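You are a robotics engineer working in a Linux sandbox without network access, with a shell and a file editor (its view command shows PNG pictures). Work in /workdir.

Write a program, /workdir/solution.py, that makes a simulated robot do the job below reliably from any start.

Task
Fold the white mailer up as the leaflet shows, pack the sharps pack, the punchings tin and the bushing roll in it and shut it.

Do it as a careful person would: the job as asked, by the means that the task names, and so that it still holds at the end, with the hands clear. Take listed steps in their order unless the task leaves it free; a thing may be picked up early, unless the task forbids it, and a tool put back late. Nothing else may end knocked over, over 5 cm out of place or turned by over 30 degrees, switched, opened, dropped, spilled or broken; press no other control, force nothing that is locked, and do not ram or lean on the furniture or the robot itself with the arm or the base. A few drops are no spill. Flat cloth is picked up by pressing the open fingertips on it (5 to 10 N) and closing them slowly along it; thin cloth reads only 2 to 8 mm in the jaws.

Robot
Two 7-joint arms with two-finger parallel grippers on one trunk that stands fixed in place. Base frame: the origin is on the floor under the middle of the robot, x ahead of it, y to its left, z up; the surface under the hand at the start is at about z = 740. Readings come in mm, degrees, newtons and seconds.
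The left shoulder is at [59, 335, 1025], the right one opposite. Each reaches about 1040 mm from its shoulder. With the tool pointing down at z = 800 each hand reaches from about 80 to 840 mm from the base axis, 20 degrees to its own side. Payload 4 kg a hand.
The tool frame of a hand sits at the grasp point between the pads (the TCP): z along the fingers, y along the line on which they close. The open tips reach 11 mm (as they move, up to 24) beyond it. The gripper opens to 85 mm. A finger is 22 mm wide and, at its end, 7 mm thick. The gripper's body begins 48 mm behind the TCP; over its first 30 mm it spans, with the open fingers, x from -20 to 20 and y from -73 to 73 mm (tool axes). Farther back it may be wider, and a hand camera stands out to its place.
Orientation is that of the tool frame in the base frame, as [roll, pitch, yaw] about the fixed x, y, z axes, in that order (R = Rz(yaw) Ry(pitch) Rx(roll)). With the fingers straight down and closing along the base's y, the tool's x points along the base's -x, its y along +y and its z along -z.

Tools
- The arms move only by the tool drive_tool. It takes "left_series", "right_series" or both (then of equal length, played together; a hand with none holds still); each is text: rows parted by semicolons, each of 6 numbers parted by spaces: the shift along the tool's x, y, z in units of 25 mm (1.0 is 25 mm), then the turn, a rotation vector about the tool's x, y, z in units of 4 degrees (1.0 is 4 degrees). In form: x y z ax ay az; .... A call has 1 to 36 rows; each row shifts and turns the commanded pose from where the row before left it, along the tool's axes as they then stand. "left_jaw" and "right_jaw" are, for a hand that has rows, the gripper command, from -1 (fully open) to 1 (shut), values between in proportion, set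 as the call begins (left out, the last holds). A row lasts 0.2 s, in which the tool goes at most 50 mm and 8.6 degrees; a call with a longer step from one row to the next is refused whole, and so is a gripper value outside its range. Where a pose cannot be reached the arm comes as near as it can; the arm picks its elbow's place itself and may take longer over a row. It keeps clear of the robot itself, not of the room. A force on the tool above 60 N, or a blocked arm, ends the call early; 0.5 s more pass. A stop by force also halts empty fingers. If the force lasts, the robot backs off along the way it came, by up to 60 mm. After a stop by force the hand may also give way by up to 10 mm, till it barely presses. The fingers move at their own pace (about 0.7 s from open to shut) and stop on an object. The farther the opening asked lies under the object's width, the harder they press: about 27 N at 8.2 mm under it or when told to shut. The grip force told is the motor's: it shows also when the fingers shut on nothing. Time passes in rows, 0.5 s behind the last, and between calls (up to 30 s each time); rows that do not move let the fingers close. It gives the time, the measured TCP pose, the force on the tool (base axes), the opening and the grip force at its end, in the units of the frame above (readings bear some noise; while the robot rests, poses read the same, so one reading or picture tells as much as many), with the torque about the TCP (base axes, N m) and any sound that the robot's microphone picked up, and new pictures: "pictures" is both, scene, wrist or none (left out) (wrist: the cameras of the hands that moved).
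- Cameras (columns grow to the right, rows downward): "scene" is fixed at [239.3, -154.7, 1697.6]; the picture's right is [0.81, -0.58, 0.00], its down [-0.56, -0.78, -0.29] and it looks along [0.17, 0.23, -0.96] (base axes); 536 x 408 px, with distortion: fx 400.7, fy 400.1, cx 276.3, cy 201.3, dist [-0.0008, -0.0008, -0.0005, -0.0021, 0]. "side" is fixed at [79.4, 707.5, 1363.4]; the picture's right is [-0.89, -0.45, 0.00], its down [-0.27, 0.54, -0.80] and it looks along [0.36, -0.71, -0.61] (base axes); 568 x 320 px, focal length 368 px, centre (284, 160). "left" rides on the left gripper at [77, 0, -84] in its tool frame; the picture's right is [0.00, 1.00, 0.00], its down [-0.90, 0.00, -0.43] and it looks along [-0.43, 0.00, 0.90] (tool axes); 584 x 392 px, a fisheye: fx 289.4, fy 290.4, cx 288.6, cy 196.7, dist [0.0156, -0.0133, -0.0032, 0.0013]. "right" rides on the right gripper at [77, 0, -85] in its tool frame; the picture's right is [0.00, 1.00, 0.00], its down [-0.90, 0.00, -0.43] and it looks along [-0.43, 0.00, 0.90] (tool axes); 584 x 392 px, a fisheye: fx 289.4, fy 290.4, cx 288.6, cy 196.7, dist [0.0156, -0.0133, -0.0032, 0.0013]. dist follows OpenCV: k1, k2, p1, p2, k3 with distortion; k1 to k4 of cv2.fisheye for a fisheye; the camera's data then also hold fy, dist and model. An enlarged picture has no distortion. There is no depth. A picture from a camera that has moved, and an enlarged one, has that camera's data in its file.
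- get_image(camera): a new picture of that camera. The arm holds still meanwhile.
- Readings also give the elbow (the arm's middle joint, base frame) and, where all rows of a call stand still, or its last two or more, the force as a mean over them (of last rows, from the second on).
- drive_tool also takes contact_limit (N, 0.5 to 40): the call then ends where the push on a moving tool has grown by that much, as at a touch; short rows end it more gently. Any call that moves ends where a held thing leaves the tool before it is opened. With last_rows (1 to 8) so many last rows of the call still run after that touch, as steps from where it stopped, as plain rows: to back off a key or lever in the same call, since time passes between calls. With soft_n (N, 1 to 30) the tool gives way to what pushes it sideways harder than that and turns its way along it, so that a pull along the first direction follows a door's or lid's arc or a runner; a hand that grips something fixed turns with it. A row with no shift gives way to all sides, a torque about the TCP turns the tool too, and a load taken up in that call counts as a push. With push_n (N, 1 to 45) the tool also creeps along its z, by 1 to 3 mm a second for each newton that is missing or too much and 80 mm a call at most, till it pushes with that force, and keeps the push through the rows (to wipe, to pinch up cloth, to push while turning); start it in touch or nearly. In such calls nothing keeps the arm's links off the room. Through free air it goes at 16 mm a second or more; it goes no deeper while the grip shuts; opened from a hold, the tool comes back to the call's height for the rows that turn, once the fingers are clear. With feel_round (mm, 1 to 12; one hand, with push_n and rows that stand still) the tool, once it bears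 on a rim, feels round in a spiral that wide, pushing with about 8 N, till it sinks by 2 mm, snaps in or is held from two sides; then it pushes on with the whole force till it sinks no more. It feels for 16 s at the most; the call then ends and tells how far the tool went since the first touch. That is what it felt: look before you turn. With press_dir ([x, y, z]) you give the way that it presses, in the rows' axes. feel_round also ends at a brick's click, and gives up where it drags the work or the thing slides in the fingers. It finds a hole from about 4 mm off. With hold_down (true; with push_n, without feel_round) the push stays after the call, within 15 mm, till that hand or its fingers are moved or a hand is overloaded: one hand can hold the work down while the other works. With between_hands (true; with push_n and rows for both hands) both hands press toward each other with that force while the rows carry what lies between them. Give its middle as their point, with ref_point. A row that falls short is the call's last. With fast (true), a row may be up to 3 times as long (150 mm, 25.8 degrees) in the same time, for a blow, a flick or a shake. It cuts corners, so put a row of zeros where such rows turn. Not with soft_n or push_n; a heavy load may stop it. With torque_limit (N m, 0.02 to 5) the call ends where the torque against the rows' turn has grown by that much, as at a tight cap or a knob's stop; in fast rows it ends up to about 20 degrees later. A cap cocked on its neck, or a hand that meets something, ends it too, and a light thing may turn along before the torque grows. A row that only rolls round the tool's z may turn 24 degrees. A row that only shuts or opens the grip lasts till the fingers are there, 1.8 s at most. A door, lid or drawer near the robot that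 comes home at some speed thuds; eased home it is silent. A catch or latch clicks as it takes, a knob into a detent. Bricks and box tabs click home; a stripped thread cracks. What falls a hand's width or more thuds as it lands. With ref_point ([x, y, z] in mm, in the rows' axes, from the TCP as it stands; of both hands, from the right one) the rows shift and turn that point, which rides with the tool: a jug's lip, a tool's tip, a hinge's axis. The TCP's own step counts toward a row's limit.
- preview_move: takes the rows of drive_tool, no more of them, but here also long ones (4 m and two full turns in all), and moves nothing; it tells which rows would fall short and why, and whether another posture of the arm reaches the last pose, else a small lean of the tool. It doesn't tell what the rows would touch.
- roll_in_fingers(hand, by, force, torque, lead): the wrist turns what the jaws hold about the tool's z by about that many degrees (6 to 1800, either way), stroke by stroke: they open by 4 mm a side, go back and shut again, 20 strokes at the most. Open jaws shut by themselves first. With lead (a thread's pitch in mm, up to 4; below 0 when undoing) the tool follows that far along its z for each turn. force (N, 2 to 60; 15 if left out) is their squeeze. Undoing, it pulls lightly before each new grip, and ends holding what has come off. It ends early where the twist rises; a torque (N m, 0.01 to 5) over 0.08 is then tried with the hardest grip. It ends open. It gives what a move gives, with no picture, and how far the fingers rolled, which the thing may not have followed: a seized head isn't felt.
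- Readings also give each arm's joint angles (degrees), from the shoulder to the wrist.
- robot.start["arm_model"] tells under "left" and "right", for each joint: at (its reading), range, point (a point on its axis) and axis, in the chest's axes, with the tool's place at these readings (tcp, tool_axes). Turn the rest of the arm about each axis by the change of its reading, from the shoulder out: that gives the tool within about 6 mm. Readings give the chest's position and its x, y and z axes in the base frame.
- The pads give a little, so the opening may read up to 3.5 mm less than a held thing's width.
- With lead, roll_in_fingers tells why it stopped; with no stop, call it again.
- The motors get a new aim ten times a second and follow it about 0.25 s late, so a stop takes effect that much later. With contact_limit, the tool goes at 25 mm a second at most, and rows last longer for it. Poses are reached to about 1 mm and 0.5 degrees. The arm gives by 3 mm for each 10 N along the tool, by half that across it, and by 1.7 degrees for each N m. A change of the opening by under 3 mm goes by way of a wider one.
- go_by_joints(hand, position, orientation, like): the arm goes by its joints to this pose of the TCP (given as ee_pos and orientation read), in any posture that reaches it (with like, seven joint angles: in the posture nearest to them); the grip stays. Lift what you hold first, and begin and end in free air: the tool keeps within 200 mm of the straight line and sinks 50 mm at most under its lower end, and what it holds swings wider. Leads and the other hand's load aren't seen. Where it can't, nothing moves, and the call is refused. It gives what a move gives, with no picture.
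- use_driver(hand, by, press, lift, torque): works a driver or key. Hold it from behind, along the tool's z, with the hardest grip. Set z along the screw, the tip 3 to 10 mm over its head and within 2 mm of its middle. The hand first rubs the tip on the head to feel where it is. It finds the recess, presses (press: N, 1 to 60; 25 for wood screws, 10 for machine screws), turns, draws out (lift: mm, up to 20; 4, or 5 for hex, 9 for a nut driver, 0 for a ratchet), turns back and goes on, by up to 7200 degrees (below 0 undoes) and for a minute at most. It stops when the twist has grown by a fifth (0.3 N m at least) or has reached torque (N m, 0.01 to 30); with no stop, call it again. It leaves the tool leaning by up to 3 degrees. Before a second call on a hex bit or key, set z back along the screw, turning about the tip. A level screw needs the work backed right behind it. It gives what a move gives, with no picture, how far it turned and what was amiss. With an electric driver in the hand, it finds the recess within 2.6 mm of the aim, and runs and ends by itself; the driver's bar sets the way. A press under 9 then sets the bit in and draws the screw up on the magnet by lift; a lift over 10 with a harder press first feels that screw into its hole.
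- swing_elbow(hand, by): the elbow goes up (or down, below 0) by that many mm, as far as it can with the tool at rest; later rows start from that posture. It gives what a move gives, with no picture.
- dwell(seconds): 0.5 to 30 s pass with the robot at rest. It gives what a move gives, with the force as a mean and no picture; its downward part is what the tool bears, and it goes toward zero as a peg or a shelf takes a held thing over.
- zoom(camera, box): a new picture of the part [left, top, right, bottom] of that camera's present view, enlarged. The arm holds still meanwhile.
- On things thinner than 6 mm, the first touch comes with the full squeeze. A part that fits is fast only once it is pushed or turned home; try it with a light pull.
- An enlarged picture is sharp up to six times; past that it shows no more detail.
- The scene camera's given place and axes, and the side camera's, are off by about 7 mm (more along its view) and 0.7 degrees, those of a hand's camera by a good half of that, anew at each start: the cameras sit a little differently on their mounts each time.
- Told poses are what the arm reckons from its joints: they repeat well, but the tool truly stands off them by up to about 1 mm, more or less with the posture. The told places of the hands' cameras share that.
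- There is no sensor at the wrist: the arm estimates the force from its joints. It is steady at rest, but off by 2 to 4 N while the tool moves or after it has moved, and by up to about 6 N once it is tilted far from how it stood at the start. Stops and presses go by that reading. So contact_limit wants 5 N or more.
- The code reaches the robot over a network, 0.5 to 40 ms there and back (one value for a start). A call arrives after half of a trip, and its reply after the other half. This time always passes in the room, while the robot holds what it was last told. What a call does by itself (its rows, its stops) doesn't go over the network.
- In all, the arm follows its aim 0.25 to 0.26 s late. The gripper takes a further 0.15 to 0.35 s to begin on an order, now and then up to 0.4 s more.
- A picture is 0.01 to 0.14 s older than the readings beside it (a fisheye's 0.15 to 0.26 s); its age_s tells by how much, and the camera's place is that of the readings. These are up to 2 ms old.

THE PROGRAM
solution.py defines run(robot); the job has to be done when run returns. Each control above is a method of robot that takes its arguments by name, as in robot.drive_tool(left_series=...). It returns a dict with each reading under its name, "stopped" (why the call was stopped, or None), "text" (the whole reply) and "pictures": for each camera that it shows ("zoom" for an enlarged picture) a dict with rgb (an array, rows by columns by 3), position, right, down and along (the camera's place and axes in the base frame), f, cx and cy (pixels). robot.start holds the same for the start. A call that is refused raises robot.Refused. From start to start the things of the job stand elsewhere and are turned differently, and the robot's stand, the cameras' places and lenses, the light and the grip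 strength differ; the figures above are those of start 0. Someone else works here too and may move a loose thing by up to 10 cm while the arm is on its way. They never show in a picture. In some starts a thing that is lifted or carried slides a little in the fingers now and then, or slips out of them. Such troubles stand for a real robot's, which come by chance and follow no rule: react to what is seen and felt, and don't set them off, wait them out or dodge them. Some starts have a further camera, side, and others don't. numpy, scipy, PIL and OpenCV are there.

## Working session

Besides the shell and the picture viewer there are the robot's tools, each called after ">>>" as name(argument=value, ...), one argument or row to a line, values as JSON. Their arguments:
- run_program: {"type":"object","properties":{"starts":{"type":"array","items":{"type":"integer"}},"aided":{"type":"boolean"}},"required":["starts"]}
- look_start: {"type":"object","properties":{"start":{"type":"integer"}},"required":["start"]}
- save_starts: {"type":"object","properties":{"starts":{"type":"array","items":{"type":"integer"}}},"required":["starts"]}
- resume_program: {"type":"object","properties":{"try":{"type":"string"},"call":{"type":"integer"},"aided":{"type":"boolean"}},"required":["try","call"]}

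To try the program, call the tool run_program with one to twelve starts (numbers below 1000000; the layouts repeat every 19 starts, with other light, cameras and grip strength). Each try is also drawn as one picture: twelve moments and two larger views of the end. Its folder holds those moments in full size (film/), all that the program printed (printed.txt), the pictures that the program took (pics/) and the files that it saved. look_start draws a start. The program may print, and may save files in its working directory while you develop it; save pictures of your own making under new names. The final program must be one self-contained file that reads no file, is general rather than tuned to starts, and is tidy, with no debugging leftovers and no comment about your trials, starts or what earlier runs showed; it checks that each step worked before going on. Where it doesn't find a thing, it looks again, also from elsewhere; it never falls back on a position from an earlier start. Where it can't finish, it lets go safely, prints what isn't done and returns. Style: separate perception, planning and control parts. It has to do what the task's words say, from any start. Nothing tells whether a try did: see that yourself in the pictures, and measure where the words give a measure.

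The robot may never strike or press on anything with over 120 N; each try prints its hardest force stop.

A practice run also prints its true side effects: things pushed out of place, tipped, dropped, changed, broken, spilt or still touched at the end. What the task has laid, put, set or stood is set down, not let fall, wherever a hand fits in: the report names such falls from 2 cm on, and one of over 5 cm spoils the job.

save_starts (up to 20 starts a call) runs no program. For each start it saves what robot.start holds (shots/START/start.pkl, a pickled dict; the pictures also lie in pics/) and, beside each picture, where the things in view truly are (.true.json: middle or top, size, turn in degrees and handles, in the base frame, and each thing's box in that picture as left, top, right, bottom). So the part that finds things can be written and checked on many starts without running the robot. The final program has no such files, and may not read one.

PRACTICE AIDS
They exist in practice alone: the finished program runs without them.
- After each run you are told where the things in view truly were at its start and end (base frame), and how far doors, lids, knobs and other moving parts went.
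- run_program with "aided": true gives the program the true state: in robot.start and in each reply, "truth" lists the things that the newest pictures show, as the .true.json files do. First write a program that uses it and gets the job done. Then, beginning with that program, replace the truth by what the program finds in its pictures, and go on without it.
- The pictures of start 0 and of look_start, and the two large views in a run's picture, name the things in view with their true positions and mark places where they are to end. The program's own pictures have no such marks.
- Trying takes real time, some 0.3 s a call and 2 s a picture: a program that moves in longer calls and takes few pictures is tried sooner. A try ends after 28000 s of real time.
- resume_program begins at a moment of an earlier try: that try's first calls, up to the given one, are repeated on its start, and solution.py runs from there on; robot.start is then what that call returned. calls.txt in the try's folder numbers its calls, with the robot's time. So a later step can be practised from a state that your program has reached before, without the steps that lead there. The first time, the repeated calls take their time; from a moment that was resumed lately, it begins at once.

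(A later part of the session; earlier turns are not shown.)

```bash
cd /workdir && cat src/c_planning.py
```

```text
# ---------------------------------------------------------------------------------------------
# Planning
# ---------------------------------------------------------------------------------------------

Pose = namedtuple("Pose", "position axes")
Hold = namedtuple("Hold", "pose opening push")
Block = namedtuple("Block", "length width height")

TIP = vec(0, 0, 24)                # the middle of the shut fingertips, in the tool's frame
FINGER_X, FINGER_Y = 11.0, 7.0     # a fingertip's half width and its thickness
HOVER = 4.0                        # a pressing finger starts this far over the card
GRIP_HEIGHT = 4.0                  # of the fingertips over the foot of a gripped item
LID_OPENING = 46.0                 # less than the tuck flap's length, so that it cannot slip out
SQUARE_YAW = -90.0                 # the lid points away from the robot
NOTCH = vec(144, 60.4, 0)          # between an ear's end and a side of the flat blank
GATE = vec(190, -30)               # beside the box and in front of its open lid

# The box's four walls, its open lid and the lid's wings, at local spots.
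OPEN_BOX = ([(Block(190, 3, 61), Spot(vec(0, y), 0)) for y in (-62, 62)]
            + [(Block(10, 124, 61), Spot(vec(x, 0), 0)) for x in (-90, 90)]
            + [(Block(170, 110, 230), Spot(vec(0, 125), 0))]
            + [(Block(8, 40, 155), Spot(vec(x, 62), 0)) for x in (-81, 81)])

# The open gripper fits only into the middle of the box: each item is set down there, and those
# that would be in the next one's way are then pushed in a direction, up to a distance.
BERTHS = {PACK: Spot(vec(0, 2), 180.0), TIN: Spot(vec(-20, -18), 270.0), ROLL: Spot(vec(22, -16), 270.0)}
PUSHES = {PACK: (vec(0, 1), 33.0), TIN: (vec(-1, 0), 49.0)}


def tool(camera, lean=0.0, toward=0.0):
    """Tool axes: fingers down, the camera at one azimuth, the wrist leaning toward another."""
    return turn(lean * heading(toward + 90)) @ turn(camera * EZ) @ np.diag([1.0, -1, -1])


def edgewise(along, outward, slant):
    """Tool axes with the pads parallel to a flap, the wrist `slant` off its crease's direction."""
    z = -(along * cos(slant) + outward * sin(slant))
    x = along * sin(slant) - outward * cos(slant)
    return np.column_stack([x, np.cross(z, x), z])


def lowest_tip(axes):
    """The point of the shut fingertips that meets a level surface first."""
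    return TIP - vec(FINGER_X, FINGER_Y, 0) * np.clip(20 * axes[2], -1, 1)


def shifted(pose, shift):
    return Pose(pose.position + shift, pose.axes)


def backed(pose, distance):
    return shifted(pose, -distance * pose.axes[:, 2])


def raised(pose, height):
    return shifted(pose, height * EZ)


def wrist_roll(hand, pose):
    """Roughly the last joint's angle: 0 with the camera turned away from the shoulder."""
    return wrap(azimuth_of(pose.axes[:, 0]) - azimuth_of(pose.position - shoulder(hand)))


class Plan:
    """Paths for the work on one side of the mailer; the left side is the right one mirrored.
    The hand of that side works while the other holds the mailer down."""

    def __init__(self, mailer, side):
        self.mailer, self.side, self.sign = mailer, side, SIDES[side]
        self.axes = mailer.axes @ np.diag([self.sign, 1, 1])

    def pose(self, point, axes, ref=TIP):
        """The pose that puts the tool's point `ref` at this point of the mailer's frame."""
        axes = self.axes @ axes
        position = self.mailer.origin + self.axes @ vec(*point) - axes @ ref
        return Pose(position, axes @ np.diag([1, self.sign, 1]))

    def local(self, spot):
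        x, y, _ = self.mailer.to_local([*spot.xy, 0])
        return Spot(vec(self.sign * x, y), self.sign * (spot.yaw - self.mailer["yaw"]))

    def cramped(self, pose):
        """Whether the wrist would come so near the shoulder that the elbow can hardly bend enough."""
        return norm(backed(pose, WRIST).position - shoulder(self.side)) < 245

    # Looking and holding

    def standby(self):
        """Clear of the mailer, with all of it in the hand's camera."""
        return self.pose((190, -30, 110), tool(180, 42))

    def way_to_standby(self, pose):
        """First up, from over the box forward past the lid's wings, then out to the hand's own
        side. A wrist that leans to the front is first set upright, or it would meet its shoulder."""
        tip = pose.position + pose.axes @ TIP
        x, y, z = (tip - self.mailer.origin) @ self.axes
        forward = GATE[1] - y if abs(x) < WING_X and GATE[1] < y < FLOOR_Y else 0
        out, up = max(140 - x, 0), max(90 - z, 0)
        front_lean = max(90 - acos(pose.axes[:, 2] @ self.axes[:, 1]), 0)
        axes = turn(-front_lean * self.mailer.axes[:, 0]) @ pose.axes
        upright = Pose(tip - axes @ TIP, axes)
        aside = [shifted(upright, self.axes @ (across, forward, up)) for across in (0, out)]
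        return [raised(pose, up), *aside, self.standby()]

    def viewpoints(self):
        """Far apart and turned against each other, so that the camera's errors show."""
        return [self.pose((125, -50, 110), tool(95, 10)), self.pose((125, 200, 110), tool(180, 10)),
                self.pose((125, 170, 110), tool(262, 10)), self.standby()]

    def over_side(self):
        return self.pose((170, 15, 70), tool(265))

    def hold(self, place):
        """The other hand's pose just over a place, its opening and the force with which it presses."""
        if place == "on the far side wall":
            point = (-FLOOR_X - HALF_CARD, 0, WALL + 2 * HALF_CARD + HOVER)
            pose = self.pose(point, tool(180, 16, 180), vec(-4, 0, tip_depth(70)))
            return Hold(pose, 70, self.axes @ vec(4, 0, -30))
        xy, axes, bias = {"behind the front wall": ((0, 15), tool(90, 30, 120), -4 * EY),
                          "on the lid": ((-25, 185), tool(90, 25, 180), 4 * EX),
                          "out of the back wall's way": ((-10, -32), tool(-85, 17, -90), 0),
                          "on the floor": ((-25, 0), tool(0, 30, 180), 0)}[place]
        pose = self.pose((*xy, 2 * HALF_CARD + HOVER), axes, lowest_tip(axes))
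        return Hold(pose, 0, self.axes @ (bias - 36 * EZ))

    # Front and back wall

    def edge_lift(self, hinge, outward, length, top, axes, ref, push):
        """A fingertip bears on a flat panel's edge and carries it up round the crease.
        Gives the way there, the stroke and the way off."""
        def at(radius, height):
            return self.pose(vec(*hinge, height) + radius * heading(outward), axes, ref)

        stroke = [at(length + 6, -0.5), at(length, -0.9), at(length - push, -1.8)]
        stroke += [at((length - push) * cos(a), (length - push / 3) * sin(a)) for a in range(4, top + 1, 4)]
        return [at(length + 7, 40), at(length + 7, 8)], stroke, [at(length + 5, length * sin(top) - 3)]

    def front_lift(self, push):
        return self.edge_lift((25, -FLOOR_Y), -90, WALL, 64, tool(270), TIP - FINGER_X * EX, push)

    def wing_lift(self, push):
        return self.edge_lift((WING_X, 188), 0, WING, 76, tool(180), TIP + FINGER_X * EX, push)

    def front_overfold(self, top):
        """A fingertip goes under the lifted front wall and bends it far inward, so that it
        springs back to upright. Gives the way in and the way out."""
        def at(out, height):
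            return self.pose((25, -FLOOR_Y - out, height), tool(270), TIP - FINGER_X * EX)

        def on_wall(a):
            return at(47 * cos(a) + HALF_CARD * sin(a), 47 * sin(a) + HALF_CARD * (1 - cos(a)))

        under = min(self.mailer["front wall"], 27)
        way_in = [at(64, 70), at(63, WALL * sin(under) - 12)]
        way_in += [at(53 * cos(a), WALL * sin(a) - 11) for a in np.linspace(under, 90, 8)]
        way_in += [on_wall(a) for a in np.linspace(99, top, 9)]
        return way_in, [on_wall(a) for a in (120, 100, 80, 70)] + [at(41, 80)]

    def wing_handle(self, wing, back, lid):
        """The jaws on the lid's wing, at these folds of the wing, the back wall and the lid."""
        point, axes = vec(104, 173, HALF_CARD), edgewise(EY, EX, 80)
        for name, angle in (("right lid wing", wing), ("lid", lid), ("back wall", back)):
            panel = PANELS[name]
            rotation = turn(angle * panel.axis)
            point, axes = panel.hinge + rotation @ (point - panel.hinge), rotation @ axes
        return self.pose(point, axes)

    def back_overfold(self, top):
        """Held by its wing, the lid levers the back wall up and far inward, then back to upright."""
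        back, lid = self.mailer["back wall"], self.mailer["lid"]
        wing = 48 if back < 15 else self.mailer[f"{self.side} lid wing"]
        way_in = [self.wing_handle(wing * min(1, 1.25 * (1 - t)), back + t * (90 - back), lid)
                  for t in np.linspace(0, 1, 2 + int(abs(90 - back) / 6.5))]
        way_in += [self.wing_handle(0, a, min(lid, 0.97 * (90 - a))) for a in np.linspace(96, top, 13)]
        return way_in, [self.wing_handle(0, 90 + 48 * t, -32 - 18 * t) for t in np.linspace(1, 0, 7)]

    # Ears and wings: one finger sweeps the flap round, then the jaws crease it against its panel.

    @staticmethod
    def crease_opening(angle):
        return 30 * np.tan(np.radians(180 - angle)) + 2 * HALF_CARD

    def ear_fold(self, end, opening, top):
        """Gives the way there, the sweep, the pose for creasing and the way off."""
        t, axes, height = 1 if end == "back" else -1, tool(180, 15), 28
        if end == "back" or self.cramped(self.pose((126, -124, height), axes)):
            axes, height = tool(180, 66), 38       # from the side, under the lid's wing

        def at(out, inward, up=0.0, width=opening):
            point = (EAR_X + out, t * (FLOOR_Y - inward + width / 2), height + up)
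            return self.pose(point, axes, vec(FINGER_X, 0, tip_depth(width)))

        tip_out, tip_in, _ = EAR * heading(min(self.mailer[f"{self.side} {end} ear"], -25))
        way_there = [at(110, tip_in - 25, 70), at(70, tip_in - 25, 10),
                     at(tip_out - 19, tip_in - 25), at(tip_out - 18, tip_in)]
        sweep = [at(35, -17), at(38, -2), at(31, 12), at(22, 20),
                 at(10, 25), at(1, 27), at(-10, 28), at(-30, 30)]
        gap = self.crease_opening(top)
        return way_there, sweep, at(-30, gap - HALF_CARD, 0, gap), [at(-28, 32), at(25, 33), at(80, 30, 60)]

    def lid_frame(self, tilt):
        """The lid's hinge, its direction and its inner normal, tilted forward from upright."""
        back = self.mailer["back wall"]
        hinge = vec(0, FLOOR_Y + WALL * cos(back), HALF_CARD + WALL * sin(back))
        return hinge, vec(0, -sin(tilt), cos(tilt)), vec(0, -cos(tilt), -sin(tilt))

    @property
    def lid_tilt(self):
        return self.mailer["back wall"] + self.mailer["lid"] - 90

    def wing_grip(self, angle, tilt):
        hinge, along, normal = self.lid_frame(tilt)
        outward = EX * cos(angle) + normal * sin(angle)
        return self.pose(hinge + WING_X * EX + 68 * along + 26 * outward, edgewise(along, outward, 50))

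    def wing_fold(self, opening, top):
        """Gives the way there, the sweep, the pose for creasing and the way off."""
        hinge, along, normal = self.lid_frame(self.lid_tilt + 3)
        axes = edgewise(along, EX, 50)

        def at(out, inward, width=opening):
            point = hinge + (WING_X + out) * EX + 70 * along + (inward - width / 2) * normal
            return self.pose(point, axes, vec(FINGER_X, 0, tip_depth(width)))

        way_there, way_off = [at(70, 50), at(55, 25)], [at(-28, 32), at(-10, 34), at(70, 34)]
        sweep = [at(20, 25), at(10, 29), at(0, 30), at(-12, 28), at(-30, 26)]
        gap = self.crease_opening(top)
        return way_there, sweep, at(-30, gap - HALF_CARD, gap), way_off

    def tuck_grip(self, angle, tilt):
        hinge, along, normal = self.lid_frame(tilt)
        outward = along * cos(angle) + normal * sin(angle)
        return self.pose(hinge + LID * along + 34 * outward + 12 * EX, edgewise(outward, EX, 60))

    # Side walls

    def inner_finger(self, point, lean=0.0, opening=0.0, behind_pad=0.0, across=0.0):
        """Places the tip of the finger nearer the box's middle, with the jaws across the wall."""
        ref = vec(across, opening / 2 + behind_pad, tip_depth(opening))
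        return self.pose(point, tool(270, lean), ref)

    def shoulder_lift(self, push):
        """Lifts the outer wall by the step in its edge; lifted by its end, only the inner wall
        would bend. Gives the way there, the stroke and the way off."""
        def at(*point):
            return self.inner_finger(point, behind_pad=FINGER_Y, across=-FINGER_X)

        step, radius = FLOOR_X + WALL, WALL - push
        stroke = [at(160, -62, -0.5), at(158, -53, -0.7), at(step, -53, -0.9), at(step - push, -53, -1.8)]
        stroke += [at(FLOOR_X + radius * cos(a), -53, (WALL - 3) * sin(a)) for a in range(4, 53, 4)]
        way_off = [at(138, -62, 39), at(150, -85, 44), at(190, -85, 80), self.over_side()]
        return [self.over_side(), at(160, -65, 40), at(160, -65, 8)], stroke, way_off

    @staticmethod
    def on_inner_wall(outer, rolled, radius):
        """A point on the inner wall's face, with the outer wall up and the rest rolled this far."""
        def along(angle):
            return vec(cos(angle), 0, sin(angle))

        return (vec(FLOOR_X, 0, HALF_CARD) + WALL * along(outer) + WALL_TOP * along(outer + rolled / 2)
                + radius * along(outer + rolled) + HALF_CARD * along(outer + rolled - 90))

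    def side_raise(self):
        """The shut fingers go under the lifted side and bend it up farther."""
        def at(point, lean=45):
            return self.inner_finger(point, lean, behind_pad=FINGER_Y)

        start = np.clip(self.mailer[f"{self.side} outer wall"], 13, 20)
        arc = [self.on_inner_wall(a, 0, INNER_WALL) - (10, 0, 13) for a in np.linspace(start, 66, 7)]
        way_there = [at((225, 0, 70)), at((224, 0, arc[0][2] + 8)), at((212, 0, arc[0][2] - 3))]
        return way_there, [at(p) for p in arc], [at(self.on_inner_wall(a, 0, 35), 40) for a in (60, 45)]

    def side_roll(self, opening):
        """The open jaws stand the side up and roll its inner wall over the ears, to level."""
        keys = [(35, 0, 30), (45, 0, 26), (60, 0, 26), (75, 0, 26), (90, 0, 26), (90, 15, 26),
                (90, 30, 26), (90, 45, 26), (90, 55, 30), (90, 65, 35), (90, 72, 40)]
        path = [self.inner_finger(self.on_inner_wall(*key), 30, opening, FINGER_Y) for key in keys]
        return path + [self.inner_finger(self.on_inner_wall(90, rolled, 35), lean, opening)
                       for rolled, lean in ((82, 28), (92, 28), (100, 24))]

    def side_regrip(self, opening):
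        """The open jaws take a rolled side that has sprung out and stand it up again."""
        start = self.mailer[f"{self.side} outer wall"]
        path = [self.inner_finger(self.on_inner_wall(outer, 100, 35), 114 - outer, opening)
                for outer in np.linspace(np.clip(start, 45, 85), 90, 6)]
        return [backed(path[0], 50)] + path

    def side_close(self):
        """Openings and poses at which the jaws, astride the wall, close its two halves."""
        stages = []
        for rolled, lean in ((112, 16), (124, 8), (136, 2), (148, 0)):
            point = self.on_inner_wall(90, rolled, 36)
            opening = (FLOOR_X + HALF_CARD - point[0]) / cos(lean)
            stages.append((opening, self.inner_finger(point - EX, lean, opening)))
        return stages + [(23, self.astride(23, 24))]

    def astride(self, opening, height):
        return self.inner_finger((FLOOR_X + HALF_CARD - opening, 0, height), 0, opening)

    def over_tabs(self):
        return self.pose((88.5, 0, WALL + 2 * HALF_CARD + HOVER), tool(270))

    # Packing

    def grasp(self, spot, height, width, tilt=(0, 0, 0)):
        """Fingertips this high on both sides of a local spot, the camera toward its yaw."""
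        axes = tool(spot.yaw) @ turn(tilt)
        lowest = np.abs(axes[2, :2]) @ (FINGER_X, width / 2 + FINGER_Y)
        return self.pose((*spot.xy, height + lowest), axes, vec(0, 0, tip_depth(width)))

    def tilt_to_reach(self, spot):
        """The turn, in the tool's frame, that keeps the wrist within reach over a far local spot."""
        homeward = self.mailer.to_local(shoulder(self.side))[:2] - spot.xy
        lean = 15 * ramp(norm(homeward), 715, 800)
        return lean * heading(azimuth_of(homeward) + 90) @ tool(spot.yaw)

    def way_to_gate(self, spot, camera, height, width):
        """From over a local spot round the box to the gate, turning the camera on the way."""
        aside = Spot(vec(max(spot.xy[0], GATE[0]), spot.xy[1]), spot.yaw)
        return [self.grasp(place, height, width) for place in (spot, aside, Spot(GATE, camera))]

    def way_into_box(self, berth, width):
        """From the gate over the side wall, in front of the lid's wing, to over the berth."""
        places = GATE, vec(berth.xy[0], GATE[1]), berth.xy
        return [self.grasp(Spot(xy, berth.yaw), 74, width) for xy in places]

    def obstacles(self, desk, spots):
        """The items, what stands round the desk and the open box, as blocks at local spots."""
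        case = Block(2000, 400, 30), Spot(vec(0, desk.right - 205), 0)
        backdrop = Block(400, 2000, 300), Spot(vec(desk.far + 385, 0), 0)
        leaflet = [(Block(400, 1000, height), Spot(vec(desk.far + setback, desk.leaflet_end + 495), 0))
                   for height, setback in ((60, 200), (300, 245))]
        blocks = [(block, self.local(spot)) for block, spot in (case, backdrop, *leaflet, *spots.items())]
        return blocks + (OPEN_BOX if self.mailer["back wall"] > 45 else [])

    @staticmethod
    def gripper_room(spot, opening, blocks):
        """The least distance between the blocks and a gripper that reaches down at a local spot.
        The gripper is a set of upright cylinders: x, y, the height of the foot and the radius."""
        half = opening / 2
        one_side = [(80, 0, 105, 20), (-40, 0, 105, 16), (0, 0, 100, 42), (55, 30, 160, 25),
                    (0, half + 18, 50, 13), (0, half + 9, 25, 10), (-6, half + 5, 0, 6), (6, half + 5, 0, 6)]
        x, y, foot, radius = np.vstack([one_side, one_side * vec(1, -1, 1, 1)]).T
        xy = spot.xy + np.column_stack([x, y]) @ turn(spot.yaw * EZ)[:2, :2].T
        return min(np.min((item_distance(block, place, xy) - radius)[foot < block.height])
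                   for block, place in blocks)

    def choose_grasp(self, item, spot, blocks, liked):
        """The local spot and the opening with which the item is best taken, and the room there."""
        middle = azimuth_of(spot.xy - shoulder(self.side)[:2]) + 55      # keeps the wrist off its stop
        turns = range(-80, 91, 10) if item.length == item.width else [wrap(spot.yaw - middle, 180)]
        options = []
        for azimuth in np.add(middle, turns):
            for spare in (7, 14, 24):
                grasp = self.local(Spot(spot.xy, azimuth))
                room = self.gripper_room(grasp, item.width + spare, blocks)
                merit = min(room, spare / 2) - 0.01 * abs(wrap(grasp.yaw - liked))
                options.append((merit, grasp, item.width + spare, room))
        return max(options, key=lambda option: option[0])[1:]

    def choose_berth(self, item, blocks):
        """The local spot nearest to the item's own at which the gripper can set it down, or None."""
        liked = BERTHS[item]
        for xy in sorted(grid((-26, 27), (-26, 33), 2).reshape(-1, 2), key=lambda xy: norm(xy - liked.xy)):
            berth = Spot(xy, liked.yaw)
            rooms = [item_gap(item, berth, block, place) for block, place in blocks]
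            if min(*rooms, self.gripper_room(berth, item.width + 6, blocks)) > 1:
                return berth
        return None

    def shortfall(self, item, spot):
        """How far an item in the box has yet to slide, so that the next finds room."""
        way, goal = PUSHES.get(item, (vec(0, 0), 0))
        return goal - way @ self.local(spot).xy

    def push(self, item, spot):
        """The shut fingers, leaning away from the other hand, slide an item in the box aside.
        Gives the way there, the pose behind the item and the stroke with the way off."""
        way, place = PUSHES[item][0], self.local(spot)
        behind = np.max((place.xy - item_rim(item, place)) @ way) + np.abs(way) @ (FINGER_Y, FINGER_X)

        def at(travel, height):
            return self.pose((*(place.xy + (travel - behind) * way), height), tool(270, 12))

        travel = self.shortfall(item, spot)
        way_there = [self.grasp(Spot(GATE, 270), 90, 0), at(-5, 90)]
        return way_there, at(-5, 13), [at(travel, 13), at(travel - 6, 15), at(travel - 6, 90)]

    # Lid

    def lid_finger(self, point, which, pitch=0.0):
        """Places the tip of the front (-1) or the rear (1) finger, the wrist pitched forward."""
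        ref = vec(-FINGER_X, which * (LID_OPENING + FINGER_Y) / 2, tip_depth(LID_OPENING))
        return self.pose(point, turn(pitch * EX) @ tool(180, 25), ref)

    def astride_lid(self, tilt, tuck, radius=30.0):
        """The front finger on the tuck flap, this far from its crease, and the rear one on or
        over the lid. The pose allows for how the arm gives under the flap's spring."""
        hinge, along, _ = self.lid_frame(tilt)
        _, flap, inward = self.lid_frame(tilt + tuck)
        both_touch = tilt - acos((radius * sin(tuck) + 2 * HALF_CARD) / LID_OPENING)
        pitch = max(both_touch, -15 * ramp(tilt, -60, -10))
        off_card = HALF_CARD + FINGER_Y / 2 * abs(cos(tilt + tuck - pitch))
        give = (tuck - 50) * vec(0, 0.09, -0.02)
        return self.lid_finger(hinge + LID * along + radius * flap - off_card * inward + give, -1, pitch)

    def lid_close(self, clearance):
        """The jaws bring the lid over, bend its flap till that clears the front wall by this much
        and lead it in. Gives the way there and the stroke."""
        span = 2 * FLOOR_Y + WALL * (cos(self.mailer["front wall"]) + cos(self.mailer["back wall"]))
        reach = span - 2 * HALF_CARD - clearance
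        tuck = np.clip(acos((reach ** 2 - LID ** 2 - TUCK ** 2) / (2 * LID * TUCK)), 105, 120)
        keys = [*np.linspace((min(self.lid_tilt - 10, 35), 50), (48, 60), 12), (52, 75), (53, 92),
                (54, tuck), (63, tuck), (70, tuck - 4), (74, tuck - 8, 24)]
        stroke = [self.astride_lid(*key) for key in keys]
        return [shifted(stroke[0], 160 * self.axes[:, 0]), stroke[0]], stroke

    def lid_press(self):
        """The rear finger presses the tucked lid level, the front one clear of the box.
        Gives the stroke and the way off."""
        def at(aside, height):
            return self.lid_finger((aside, LID_OPENING - FLOOR_Y - 11, height), 1)

        return [at(0, 76), at(0, WALL)], [at(0, 190), at(130, 190)]


def item_rim(item, spot):
    """Points round an item's footprint."""
    angles = np.arange(0, 360, 15)
    rim = np.column_stack([cos(angles), sin(angles)])
    if item.length > item.width:
        rim /= np.abs(rim).max(axis=1, keepdims=True)
    return spot.xy + (rim * (item.length / 2, item.width / 2)) @ turn(spot.yaw * EZ)[:2, :2].T


def item_gap(item, spot, thing, place):
    return item_distance(thing, place, item_rim(item, spot)).min()


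def blank_route(mailer, goal, desk):
    """States along which the flat blank slides to the goal within the desk's bounds."""
    swing = np.clip(wrap(goal["yaw"] - mailer["yaw"]), -110, 110)
    route = []
    for t in np.linspace(0, 1, 4 + int(abs(swing) / 4)):
        state = mailer.but({key: (1 - t) * mailer[key] + t * goal[key] for key in "xy"})
        state["yaw"] = mailer["yaw"] + t * swing
        corners = np.vstack(state.outlines())[:, :2]
        inward = (np.maximum(vec(desk.near - 70, desk.right + 5) - corners.min(axis=0), 0)
                  + np.minimum(vec(desk.far - 5, desk.left + 10) - corners.max(axis=0), 0))
        route.append(state.but({"x": state["x"] + inward[0], "y": state["y"] + inward[1]}))
    return [mailer] + route


def working_room(route, item, spot):
    """How far an item is from the sliding blank, and from the fingers that will work round it."""
    rim = item_rim(item, spot)
    room = min(-depth_in(outline[:, :2], rim).max() - 6 for state in route[1::2] + route[-1:]
               for outline in state.outlines())
    for signs in Cage(route[:1] + route[-1:]).signs.values():
        for state in route:
            room = min(room, item_distance(item, spot, state.to_base((NOTCH + 18) * signs)[:2]) - 20)
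    for x, y, radius in ((165, -73, 22), (148, 188, 22), (140, 130, 32), (222, 0, 20), (25, -135, 20)):
        for s in (-1, 1):
            room = min(room, item_distance(item, spot, route[-1].to_base([s * x, y, 0])[:2]) - radius)
    return room


def work_place(mailer, desk, spots):
    """Where the blank is best folded: square to the robot, in reach, with room round it."""
    x = min(max(405, desk.near + 122), desk.far - 295)
    highest = min(desk.left - 245, 175)
    options = [mailer.but({"x": x, "y": y, "yaw": SQUARE_YAW}) for y in highest - np.arange(0, 150, 10)]

    def merit(state):
        rooms = [working_room([state], item, spot) for item, spot in spots.items()]
        return min(rooms + [30]) - 0.05 * abs(state["y"] - 100)

    return max(options, key=merit)


def parking_spot(item, route, desk, spots):
    """A free place for an item, in easy reach and clear of the mailer on this route, or None."""
    neighbours = [(thing, place) for thing, place in spots.items() if thing is not item]

    def merit(spot):
        rooms = [item_gap(item, spot, *neighbour) - 15 for neighbour in neighbours]
        return min(*rooms, working_room(route, item, spot), 25) - 0.02 * norm(spot.xy - spots[item].xy)

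    cells = grid((desk.near + 70, min(desk.far - 70, 680)), (desk.right + 65, route[-1]["y"] - 200), 25)
    return max((Spot(xy, 0.0) for xy in cells.reshape(-1, 2)), key=merit, default=None)


class Cage:
    """Both hands' shut fingers in diagonally opposite notches of the flat blank. They are chosen
    so that along a route the hands keep to their own sides and the wrists off their stops."""

    def __init__(self, route):
        signs = max((vec(x, y, 0) for x in (1, -1) for y in (-1, 1)),
                    key=lambda signs: min(-(state.axes @ (NOTCH * signs))[1] for state in route))
        self.signs = {hand: s * signs for hand, s in SIDES.items()}
        self.camera = dict.fromkeys(SIDES, 0)      # 0 toward the blank's middle, 180 away from it
        for hand in SIDES:
            if any(abs(wrist_roll(hand, self.pose(state, hand, 0))) > 158 for state in route):
                self.camera[hand] = 180

    def pose(self, state, hand, gap, height=0.0):
        """The fingers between an ear and a side, this far from both edges."""
        signs, camera = self.signs[hand], self.camera[hand]
        lean = np.clip((norm(state.to_base(NOTCH * signs)[:2] - shoulder(hand)[:2]) - 670) / 5, 0, 15)
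        inward = 90 + 90 * signs[0]
        point = (NOTCH + (gap, gap + FINGER_Y, 0)) * signs + height * EZ
        axes = tool(inward + camera, lean, inward)
        return Plan(state, "right").pose(point, axes, TIP + FINGER_X * heading(camera))

    def paths(self, states, gap, height=0.0):
        return {hand: [self.pose(state, hand, gap, height) for state in states] for hand in SIDES}


def lookouts(mailer, desk):
    """Poses from which the right hand's camera sees the desk, or clears the fixed cameras' view."""
    places = [(desk.far - 130, desk.right + 110), (max(desk.near + 100, 340), desk.right + 60),
              (mailer["x"], mailer["y"] - 150), (mailer["x"] + 150, mailer["y"] - 220)]
    return [Pose(vec(x, y, TABLE_Z + 230), tool(90)) for x, y in places]
```

View /workdir/runs/059_start202/film.png

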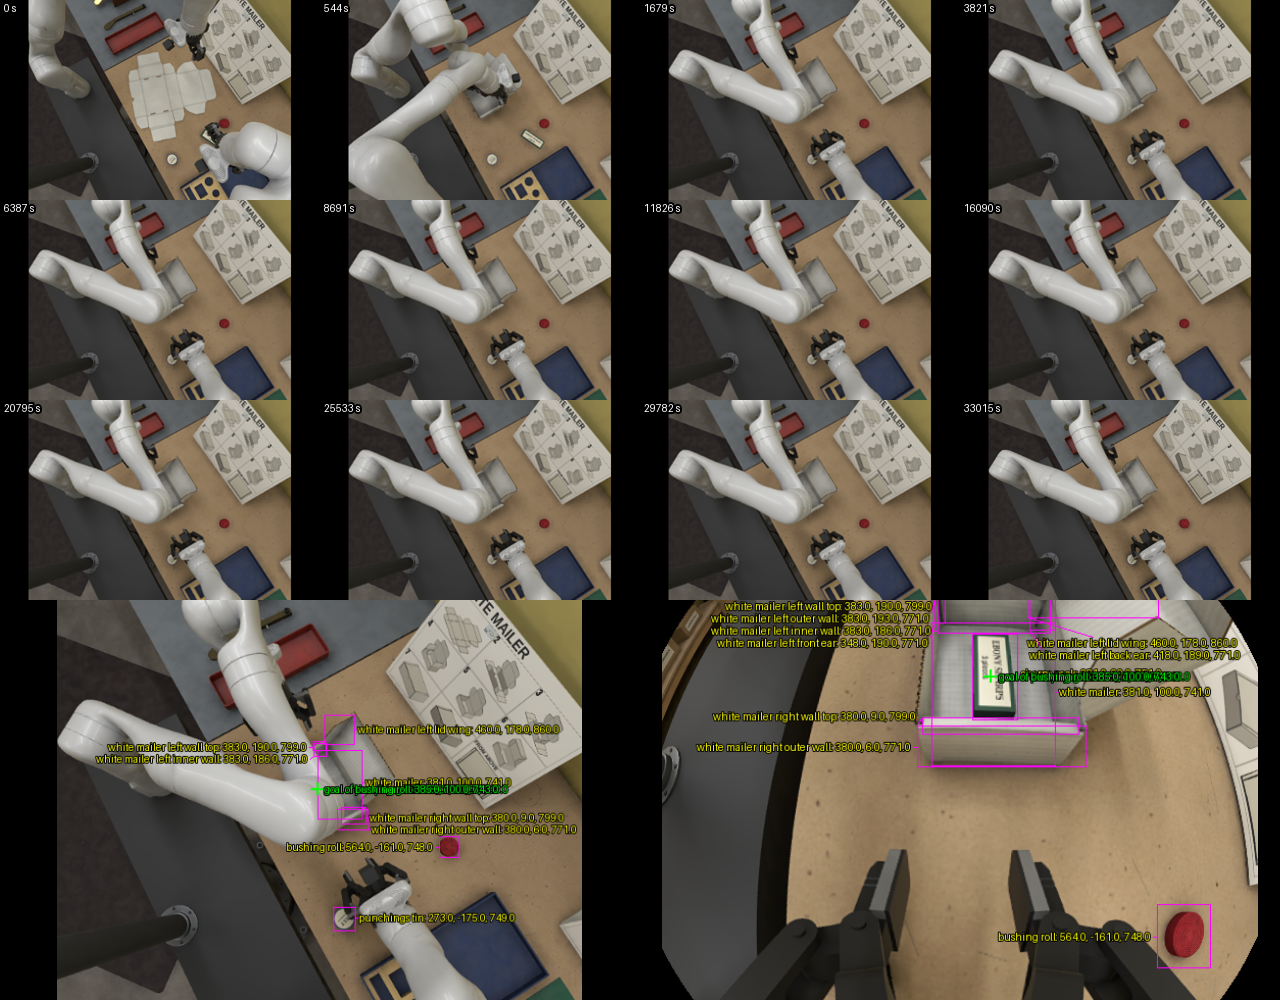

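```bash
cd /workdir && for d in runs/059_*; do echo $d $(stat -c %y $d/pics/$(ls $d/pics | sort -n | head -1) | cut -c12-19) $(stat -c %y $d/film.png | cut -c12-19); done; awk '{d=$2-p; p=$2; if ($1>=325 && $1<=365) printf "%s %s %.1f %s\n",$1,$2,d,$4}' runs/059_start202/calls.txt; echo ...; awk '{d=$2-p; p=$2; if ($1>365 && $1<1700 && (d>0.95 || $4!="drive_tool")) printf "%s:%.1f:%s ",$1,d,substr($4,1,3)}' runs/059_start202/calls.txt; echo; ls runs/059_start202/pics/*.png | sed 's/.*\///' | sort -n | tr '\n' ' '; cat dev/build.py dev/wrap.py
```

```text
runs/059_start192 00:00:00 00:00:00
runs/059_start193 00:00:00 00:00:00
runs/059_start196 00:00:00 00:00:00
runs/059_start198 00:00:00 00:00:00
runs/059_start199 00:00:00 00:00:00
runs/059_start200 00:00:00 00:00:00
runs/059_start201 00:00:00 00:00:00
runs/059_start202 00:00:00 00:00:00
runs/059_start205 00:00:00 00:00:00
runs/059_start206 00:00:00 00:00:00
runs/059_start207 00:00:00 00:00:00
runs/059_start208 00:00:00 00:00:00
325 478.2 0.8 drive_tool
326 478.9 0.7 drive_tool
327 479.6 0.7 drive_tool
328 480.3 0.7 drive_tool
329 481.0 0.7 drive_tool
330 481.7 0.7 drive_tool
331 482.4 0.7 drive_tool
332 483.1 0.7 drive_tool
333 483.8 0.7 drive_tool
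334 484.5 0.7 drive_tool
335 485.2 0.7 drive_tool
336 485.9 0.7 drive_tool
337 486.6 0.7 drive_tool
338 487.3 0.7 drive_tool
339 488.1 0.8 drive_tool
340 488.8 0.7 drive_tool
341 489.5 0.7 drive_tool
342 490.2 0.7 drive_tool
343 490.9 0.7 drive_tool
344 491.6 0.7 drive_tool
345 492.3 0.7 drive_tool
346 493.0 0.7 drive_tool
347 493.7 0.7 drive_tool
348 494.4 0.7 drive_tool
349 495.1 0.7 drive_tool
350 495.8 0.7 drive_tool
351 496.5 0.7 drive_tool
352 497.2 0.7 drive_tool
353 497.9 0.7 drive_tool
354 498.6 0.7 drive_tool
355 499.3 0.7 drive_tool
356 500.0 0.7 drive_tool
357 500.8 0.8 drive_tool
358 501.4 0.6 drive_tool
359 502.2 0.8 drive_tool
360 502.9 0.7 drive_tool
361 503.6 0.7 drive_tool
362 504.3 0.7 drive_tool
363 505.0 0.7 drive_tool
364 505.7 0.7 drive_tool
365 506.4 0.7 drive_tool
...
1498:2.3:dri 1499:1.8:dri 1501:2.3:dri 1502:2.5:dri 1503:1.4:dri 1504:4.5:dwe 1505:1.5:dri 1506:2.3:dri 1507:2.6:dri 1508:1.0:dwe 1509:0.0:get 1510:0.1:get 1511:1.5:dri 1512:3.1:dri 1513:2.3:dri 1514:1.0:dwe 1515:0.0:get 1516:0.0:get 1517:1.6:dri 1518:3.1:dri 1519:1.1:dri 1521:1.0:dwe 1522:0.0:get 1523:1.9:dri 1524:2.3:dri 1525:1.7:dri 1526:5.7:dri 1527:2.4:dri 1528:1.0:dri 1529:2.3:dri 1530:2.5:dri 1531:1.7:dri 1532:4.5:dwe 1533:1.6:dri 1534:2.3:dri 1535:2.1:dri 1536:1.0:dwe 1537:0.0:get 1538:0.0:get 1539:2.7:dri 1540:1.3:dri 1541:1.7:dri 1542:5.5:dri 1543:1.3:dri 1544:1.8:dri 1545:1.1:dri 1546:2.9:dri 1547:1.1:dwe 1548:0.0:get 1549:0.0:get 1550:1.4:dwe 1551:0.0:get 1552:0.0:get 1553:1.1:dwe 1554:0.0:get 1555:0.0:get 1556:0.0:get 1557:2.7:dri 1558:1.0:dwe 1559:0.0:get 1560:2.2:dri 1561:1.0:dwe 1562:0.0:get 1563:1.9:dri 1564:1.0:dwe 1565:0.1:get 1566:0.0:get 1567:0.0:get 1568:2.3:dri 1569:1.0:dwe 1570:0.0:get 1571:2.3:dri 1572:1.0:dwe 1573:0.0:get 1574:2.3:dri 1575:1.5:dri 1576:2.4:dri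 1578:1.0:dwe 1579:0.0:get 1580:0.0:get 1581:2.2:dri 1582:2.9:dri 1583:1.0:dri 1584:1.9:dri 1586:2.9:dri 1587:1.0:dwe 1588:0.0:get 1589:0.1:get 1590:1.1:dwe 1591:0.0:get 1592:0.0:get 1593:0.0:get 1594:8.6:dri 
000_left.png 000_right.png 000_scene.png 000_side.png 002_scene.png 003_left.png 004_right.png 010_scene.png 011_left.png 012_right.png 016_left.png 017_right.png 027_left.png 028_right.png 031_left.png 032_right.png 036_left.png 037_right.png 040_left.png 041_right.png 044_scene.png 051_left.png 052_right.png 063_right.png 069_left.png 070_right.png 080_left.png 081_right.png 087_left.png 088_right.png 100_right.png 107_left.png 108_right.png 114_left.png 115_right.png 137_right.png 138_scene.png 144_left.png 145_right.png 152_right.png 163_left.png 164_right.png 166_right.png 177_left.png 178_right.png 183_left.png 184_right.png 193_left.png 203_left.png 204_right.png 206_left.png 216_left.png 217_right.png 221_left.png 226_left.png 227_right.png 268_left.png 269_right.png 275_left.png 276_right.png 283_right.png 289_left.png 290_right.png 332_left.png 333_right.png 335_right.png 1570_left.png 1571_right.png 1576_left.png 1577_right.png 1583_left.png 1598_left.png 1599_right.png 1610_left.png 1611_right.png 1613_left.png 1614_right.png 1616_scene.png 1617_left.png 1618_right.png 1621_right.png 1624_right.png 1627_scene.png 1628_left.png 1629_right.png 1632_right.png 1635_right.png 1641_left.png 1642_right.png 1650_left.png 1651_right.png 1653_scene.png 1654_left.png 1655_right.png # usage: build.py final | [fix=1] [to=N] [from=RUN:STEP] [tries=N]
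import sys,glob,pickle
src='\n\n\n'.join(open(f).read().strip() for f in sorted(glob.glob('/workdir/src/*.py')))+'\n'
if sys.argv[1:]!=['final']:
    o=dict(a.split('=') for a in sys.argv[1:]); o={k:int(v) if v.isdigit() else v for k,v in o.items()}
    if 'from' in o:
        d,st=o['from'].split(':'); o['from']=fn=glob.glob(f'/workdir/runs/{d}*/s{st}.pkl')[0]; print('resume',fn.split('/')[3],'call',dict(pickle.load(open(fn,'rb'))[1])['n'])
    src+=open('/workdir/dev/wrap.py').read()+f'OPT={o!r}\n'
    if 'tries' in o: src+=f'Job.ATTEMPTS={o["tries"]}\n'
    if 'patch' in o: src+=open('/workdir/dev/'+o['patch']).read()
open('/workdir/solution.py','w').write(src)

# ======== DEV WRAPPER ========
import pickle, time, traceback
np.set_printoptions(precision=1, suppress=True, linewidth=200)
_LOG = open('log.txt', 'w')
_print = print
def log(*a): _print(*a, file=_LOG, flush=True)
def print(*a): log('PRINT', *a)
SH = {'x':'x','y':'y','yaw':'yaw','front wall':'F','back wall':'B','lid':'lid','tuck flap':'tuck','left front ear':'LFe','left back ear':'LBe','right front ear':'RFe','right back ear':'RBe',
 'left outer wall':'Lo','left wall top':'Lt','left inner wall':'Li','right outer wall':'Ro','right wall top':'Rt','right inner wall':'Ri','left lid wing':'Lw','right lid wing':'Rw'}
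class Count:
    def __init__(s, r): s._r=r; s.n=0; s.start=r.start; s.Refused=r.Refused; s.T={}; s.fresh={}; s.t=0; s.calls=open('moves.txt','w')
    def __getattr__(s, k):
        def f(**kw):
            s.n+=1; z=getattr(s._r,k)(**kw); s.t=z.get('time_s',s.t)
            if k!='get_image': s.fresh={}
            for t in z.get('truth',[]): s.T[t['name']]=t; s.fresh[t['name']]=t
            if k!='get_image':
                extra=[l for l in z['text'].split('\n') if not l.startswith(('time_s','left_','right_','chest','left joints','right joints','stops so far'))]
                if extra and k=='drive_tool': log('  ',s.n,'!!',' | '.join(extra).replace('; the commanded pose is now the measured one','')[:200])
                m=JOB.mailer; o=[]
                for h in SIDES:
                    R=Rotation.from_euler('xyz',z[h+'_orientation'],degrees=True).as_matrix()
                    o.append('%s%s %s F%s w%.1f'%(h[0],'*' if h+'_series' in kw else ' ',m.to_local(z[h+'_ee_pos']+R@TIP),np.array(z[h+'_contact_force'])@m.axes,z[h+'_width']))
                _print(s.n,'%.0f'%s.t,k[:5],*o,file=s.calls,flush=True)
            return z
        return f
_vi=View.__init__
def _init(s,camera,picture,mount,table,reading):
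    _vi(s,camera,picture,mount,table,reading); s.raw=(camera,{**s.lens,'table':table,'png':cv2.imencode('.png',picture['rgb'])[1]},{k:v for k,v in reading.items() if k not in('pictures','truth')})
View.__init__=_init
def true_state(T):
    t={k:T['white mailer '+k]['now'] for k in SH if 'white mailer '+k in T}
    if 'white mailer' in T: m=T['white mailer']; t.update(x=m['centre'][0],y=m['centre'][1],yaw=m['yaw'])
    return t
def spy(name):
    g=getattr(Eyes,name)
    def f(s,views,*a,**k):
        mounts={c:m.copy() for c,m in s.mounts.items()}; r=g(s,views,*a,**k)
        plain=[dict(x) if isinstance(x,Mailer) else tuple(x) if isinstance(x,tuple) else x for x in a]
        if OPT.get('save',1): pickle.dump(dict(views=[v.raw for v in views],mounts=mounts,args=plain,kw=k,truth=dict(ROB.T),fresh=list(ROB.fresh),step=STEP),open('p%04d_%s_%s.pkl'%(ROB.n,name,a[0].name[:2] if isinstance(a[0],Item) else ''),'wb'))
        if isinstance(r,Fit):
            t=true_state(ROB.fresh); m=r.mailer
            e={k:wrap(m[k]-v) if k=='yaw' else m[k]-v for k,v in t.items()}
            show=[k for k in SH if k not in('x','y','yaw') and (abs(e.get(k,0))>4 or abs(m[k]-OLD.get(k,0))>4)]; OLD.update({k:m[k] for k in show})
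            log('  ',ROB.n,name[:3],'%.2f/%d'%r[1:],vec(m['x'],m['y'],m['yaw']),'e',vec(*[e.get(k,np.nan) for k in('x','y','yaw')]) if t else '',*['%s=%.0f'%(SH[k],m[k])+('(%.0f)'%t[k] if k in t else '') for k in show])
            bad={k:t[k] for k in e if abs(e[k])>(6 if k in('x','y') else 3 if k=='yaw' else 12)}
            if OPT.get('fix') and name=='follow' and (bad or not r.sound):
                log('   OVERRIDE',[SH[k] for k in bad]); r=Fit(m.but(t if set(bad)&{'x','y','yaw'} else bad),1.,999)
        else:
            t=ROB.T.get(a[0].name); log('  ',ROB.n,name,a[0].name,r and (r.xy,round(r.yaw)),'score %.2f'%SCORE[0],*(['e',r.xy-t['centre'][:2] if r else t['centre'],t.get('tilt')] if t else []))
        return r
    setattr(Eyes,name,f)
_find=Eyes.find; SCORE=[0]; OLD={}
def _f(*a,**k):
    r=_find(*a,**k); SCORE[0]=r[1]; return r
Eyes.find=staticmethod(_f)
for _n in ('follow','settle','find_near','find_on_desk'): spy(_n)
def _plain(x):
    if isinstance(x,Mailer): return ('@M',dict(x))
    if isinstance(x,tuple) and hasattr(x,'_fields'): return ('@N',type(x).__name__,[_plain(v) for v in x])
    if isinstance(x,dict): return ('@D',[(_plain(k),_plain(v)) for k,v in x.items()])
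    if isinstance(x,(list,tuple)): return type(x)(_plain(v) for v in x)
    return x
def _back(x):
    if isinstance(x,tuple) and x and isinstance(x[0],str):
        if x[0]=='@M': return Mailer(x[1])
        if x[0]=='@N':
            v=globals()[x[1]](*[_back(v) for v in x[2]]); return next(i for i in ITEMS if i.name==v.name) if x[1]=='Item' else v
        if x[0]=='@D': return {_back(k):_back(v) for k,v in x[1]}
    if isinstance(x,(list,tuple)): return type(x)(_back(v) for v in x)
    return x
def run(robot):
    global ROB,JOB,STEP
    ROB=Count(robot); first=0
    if OPT.get('from'): ROB.start={**robot.start,'pictures':{}}; z=_back(pickle.load(open(OPT['from'],'rb'))); ROB.start={**z['hands']['reading'],'pictures':{c:{'rgb':np.zeros((2,2,3))} for c in CAMERAS}}
    JOB=job=Job(ROB); parts=dict(job=job,hands=job.hands,eyes=job.eyes)
    if OPT.get('from'):
        ROB.n=z['n']; ROB.T=z['T']; first=OPT.get('first',z['next'])
        for k,o in parts.items(): o.__dict__.update(z[k])
        job.hands.pressing={h:Press(p,job.hands.force(h)-33*EZ,-36*EZ) if isinstance(p,Pose) else p for h,p in job.hands.pressing.items()}
        if not job.eyes.tables: job.eyes.tables={c:vec(.15,.28,4.95) for c in CAMERAS}
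    for i,(STEP,step) in list(enumerate(job.steps()))[first:OPT.get('to',99)+1]:
        t=time.process_time(); log('==',i,STEP)
        try: ok=job.attempt(STEP,step)
        except Exception: log(traceback.format_exc()); _print('crash'); return
        log('   ->',ok,'n',ROB.n,'t%.0f cpu%.0f'%(ROB.t,time.process_time()-t))
        if not ok: _print('Not done:',STEP); return
        pickle.dump(_plain(dict(n=ROB.n,T=ROB.T,next=i+1,**{k:{a:v for a,v in o.__dict__.items() if a not in('robot','hands','eyes')} for k,o in parts.items()})),open('s%d.pkl'%i,'wb'))
```

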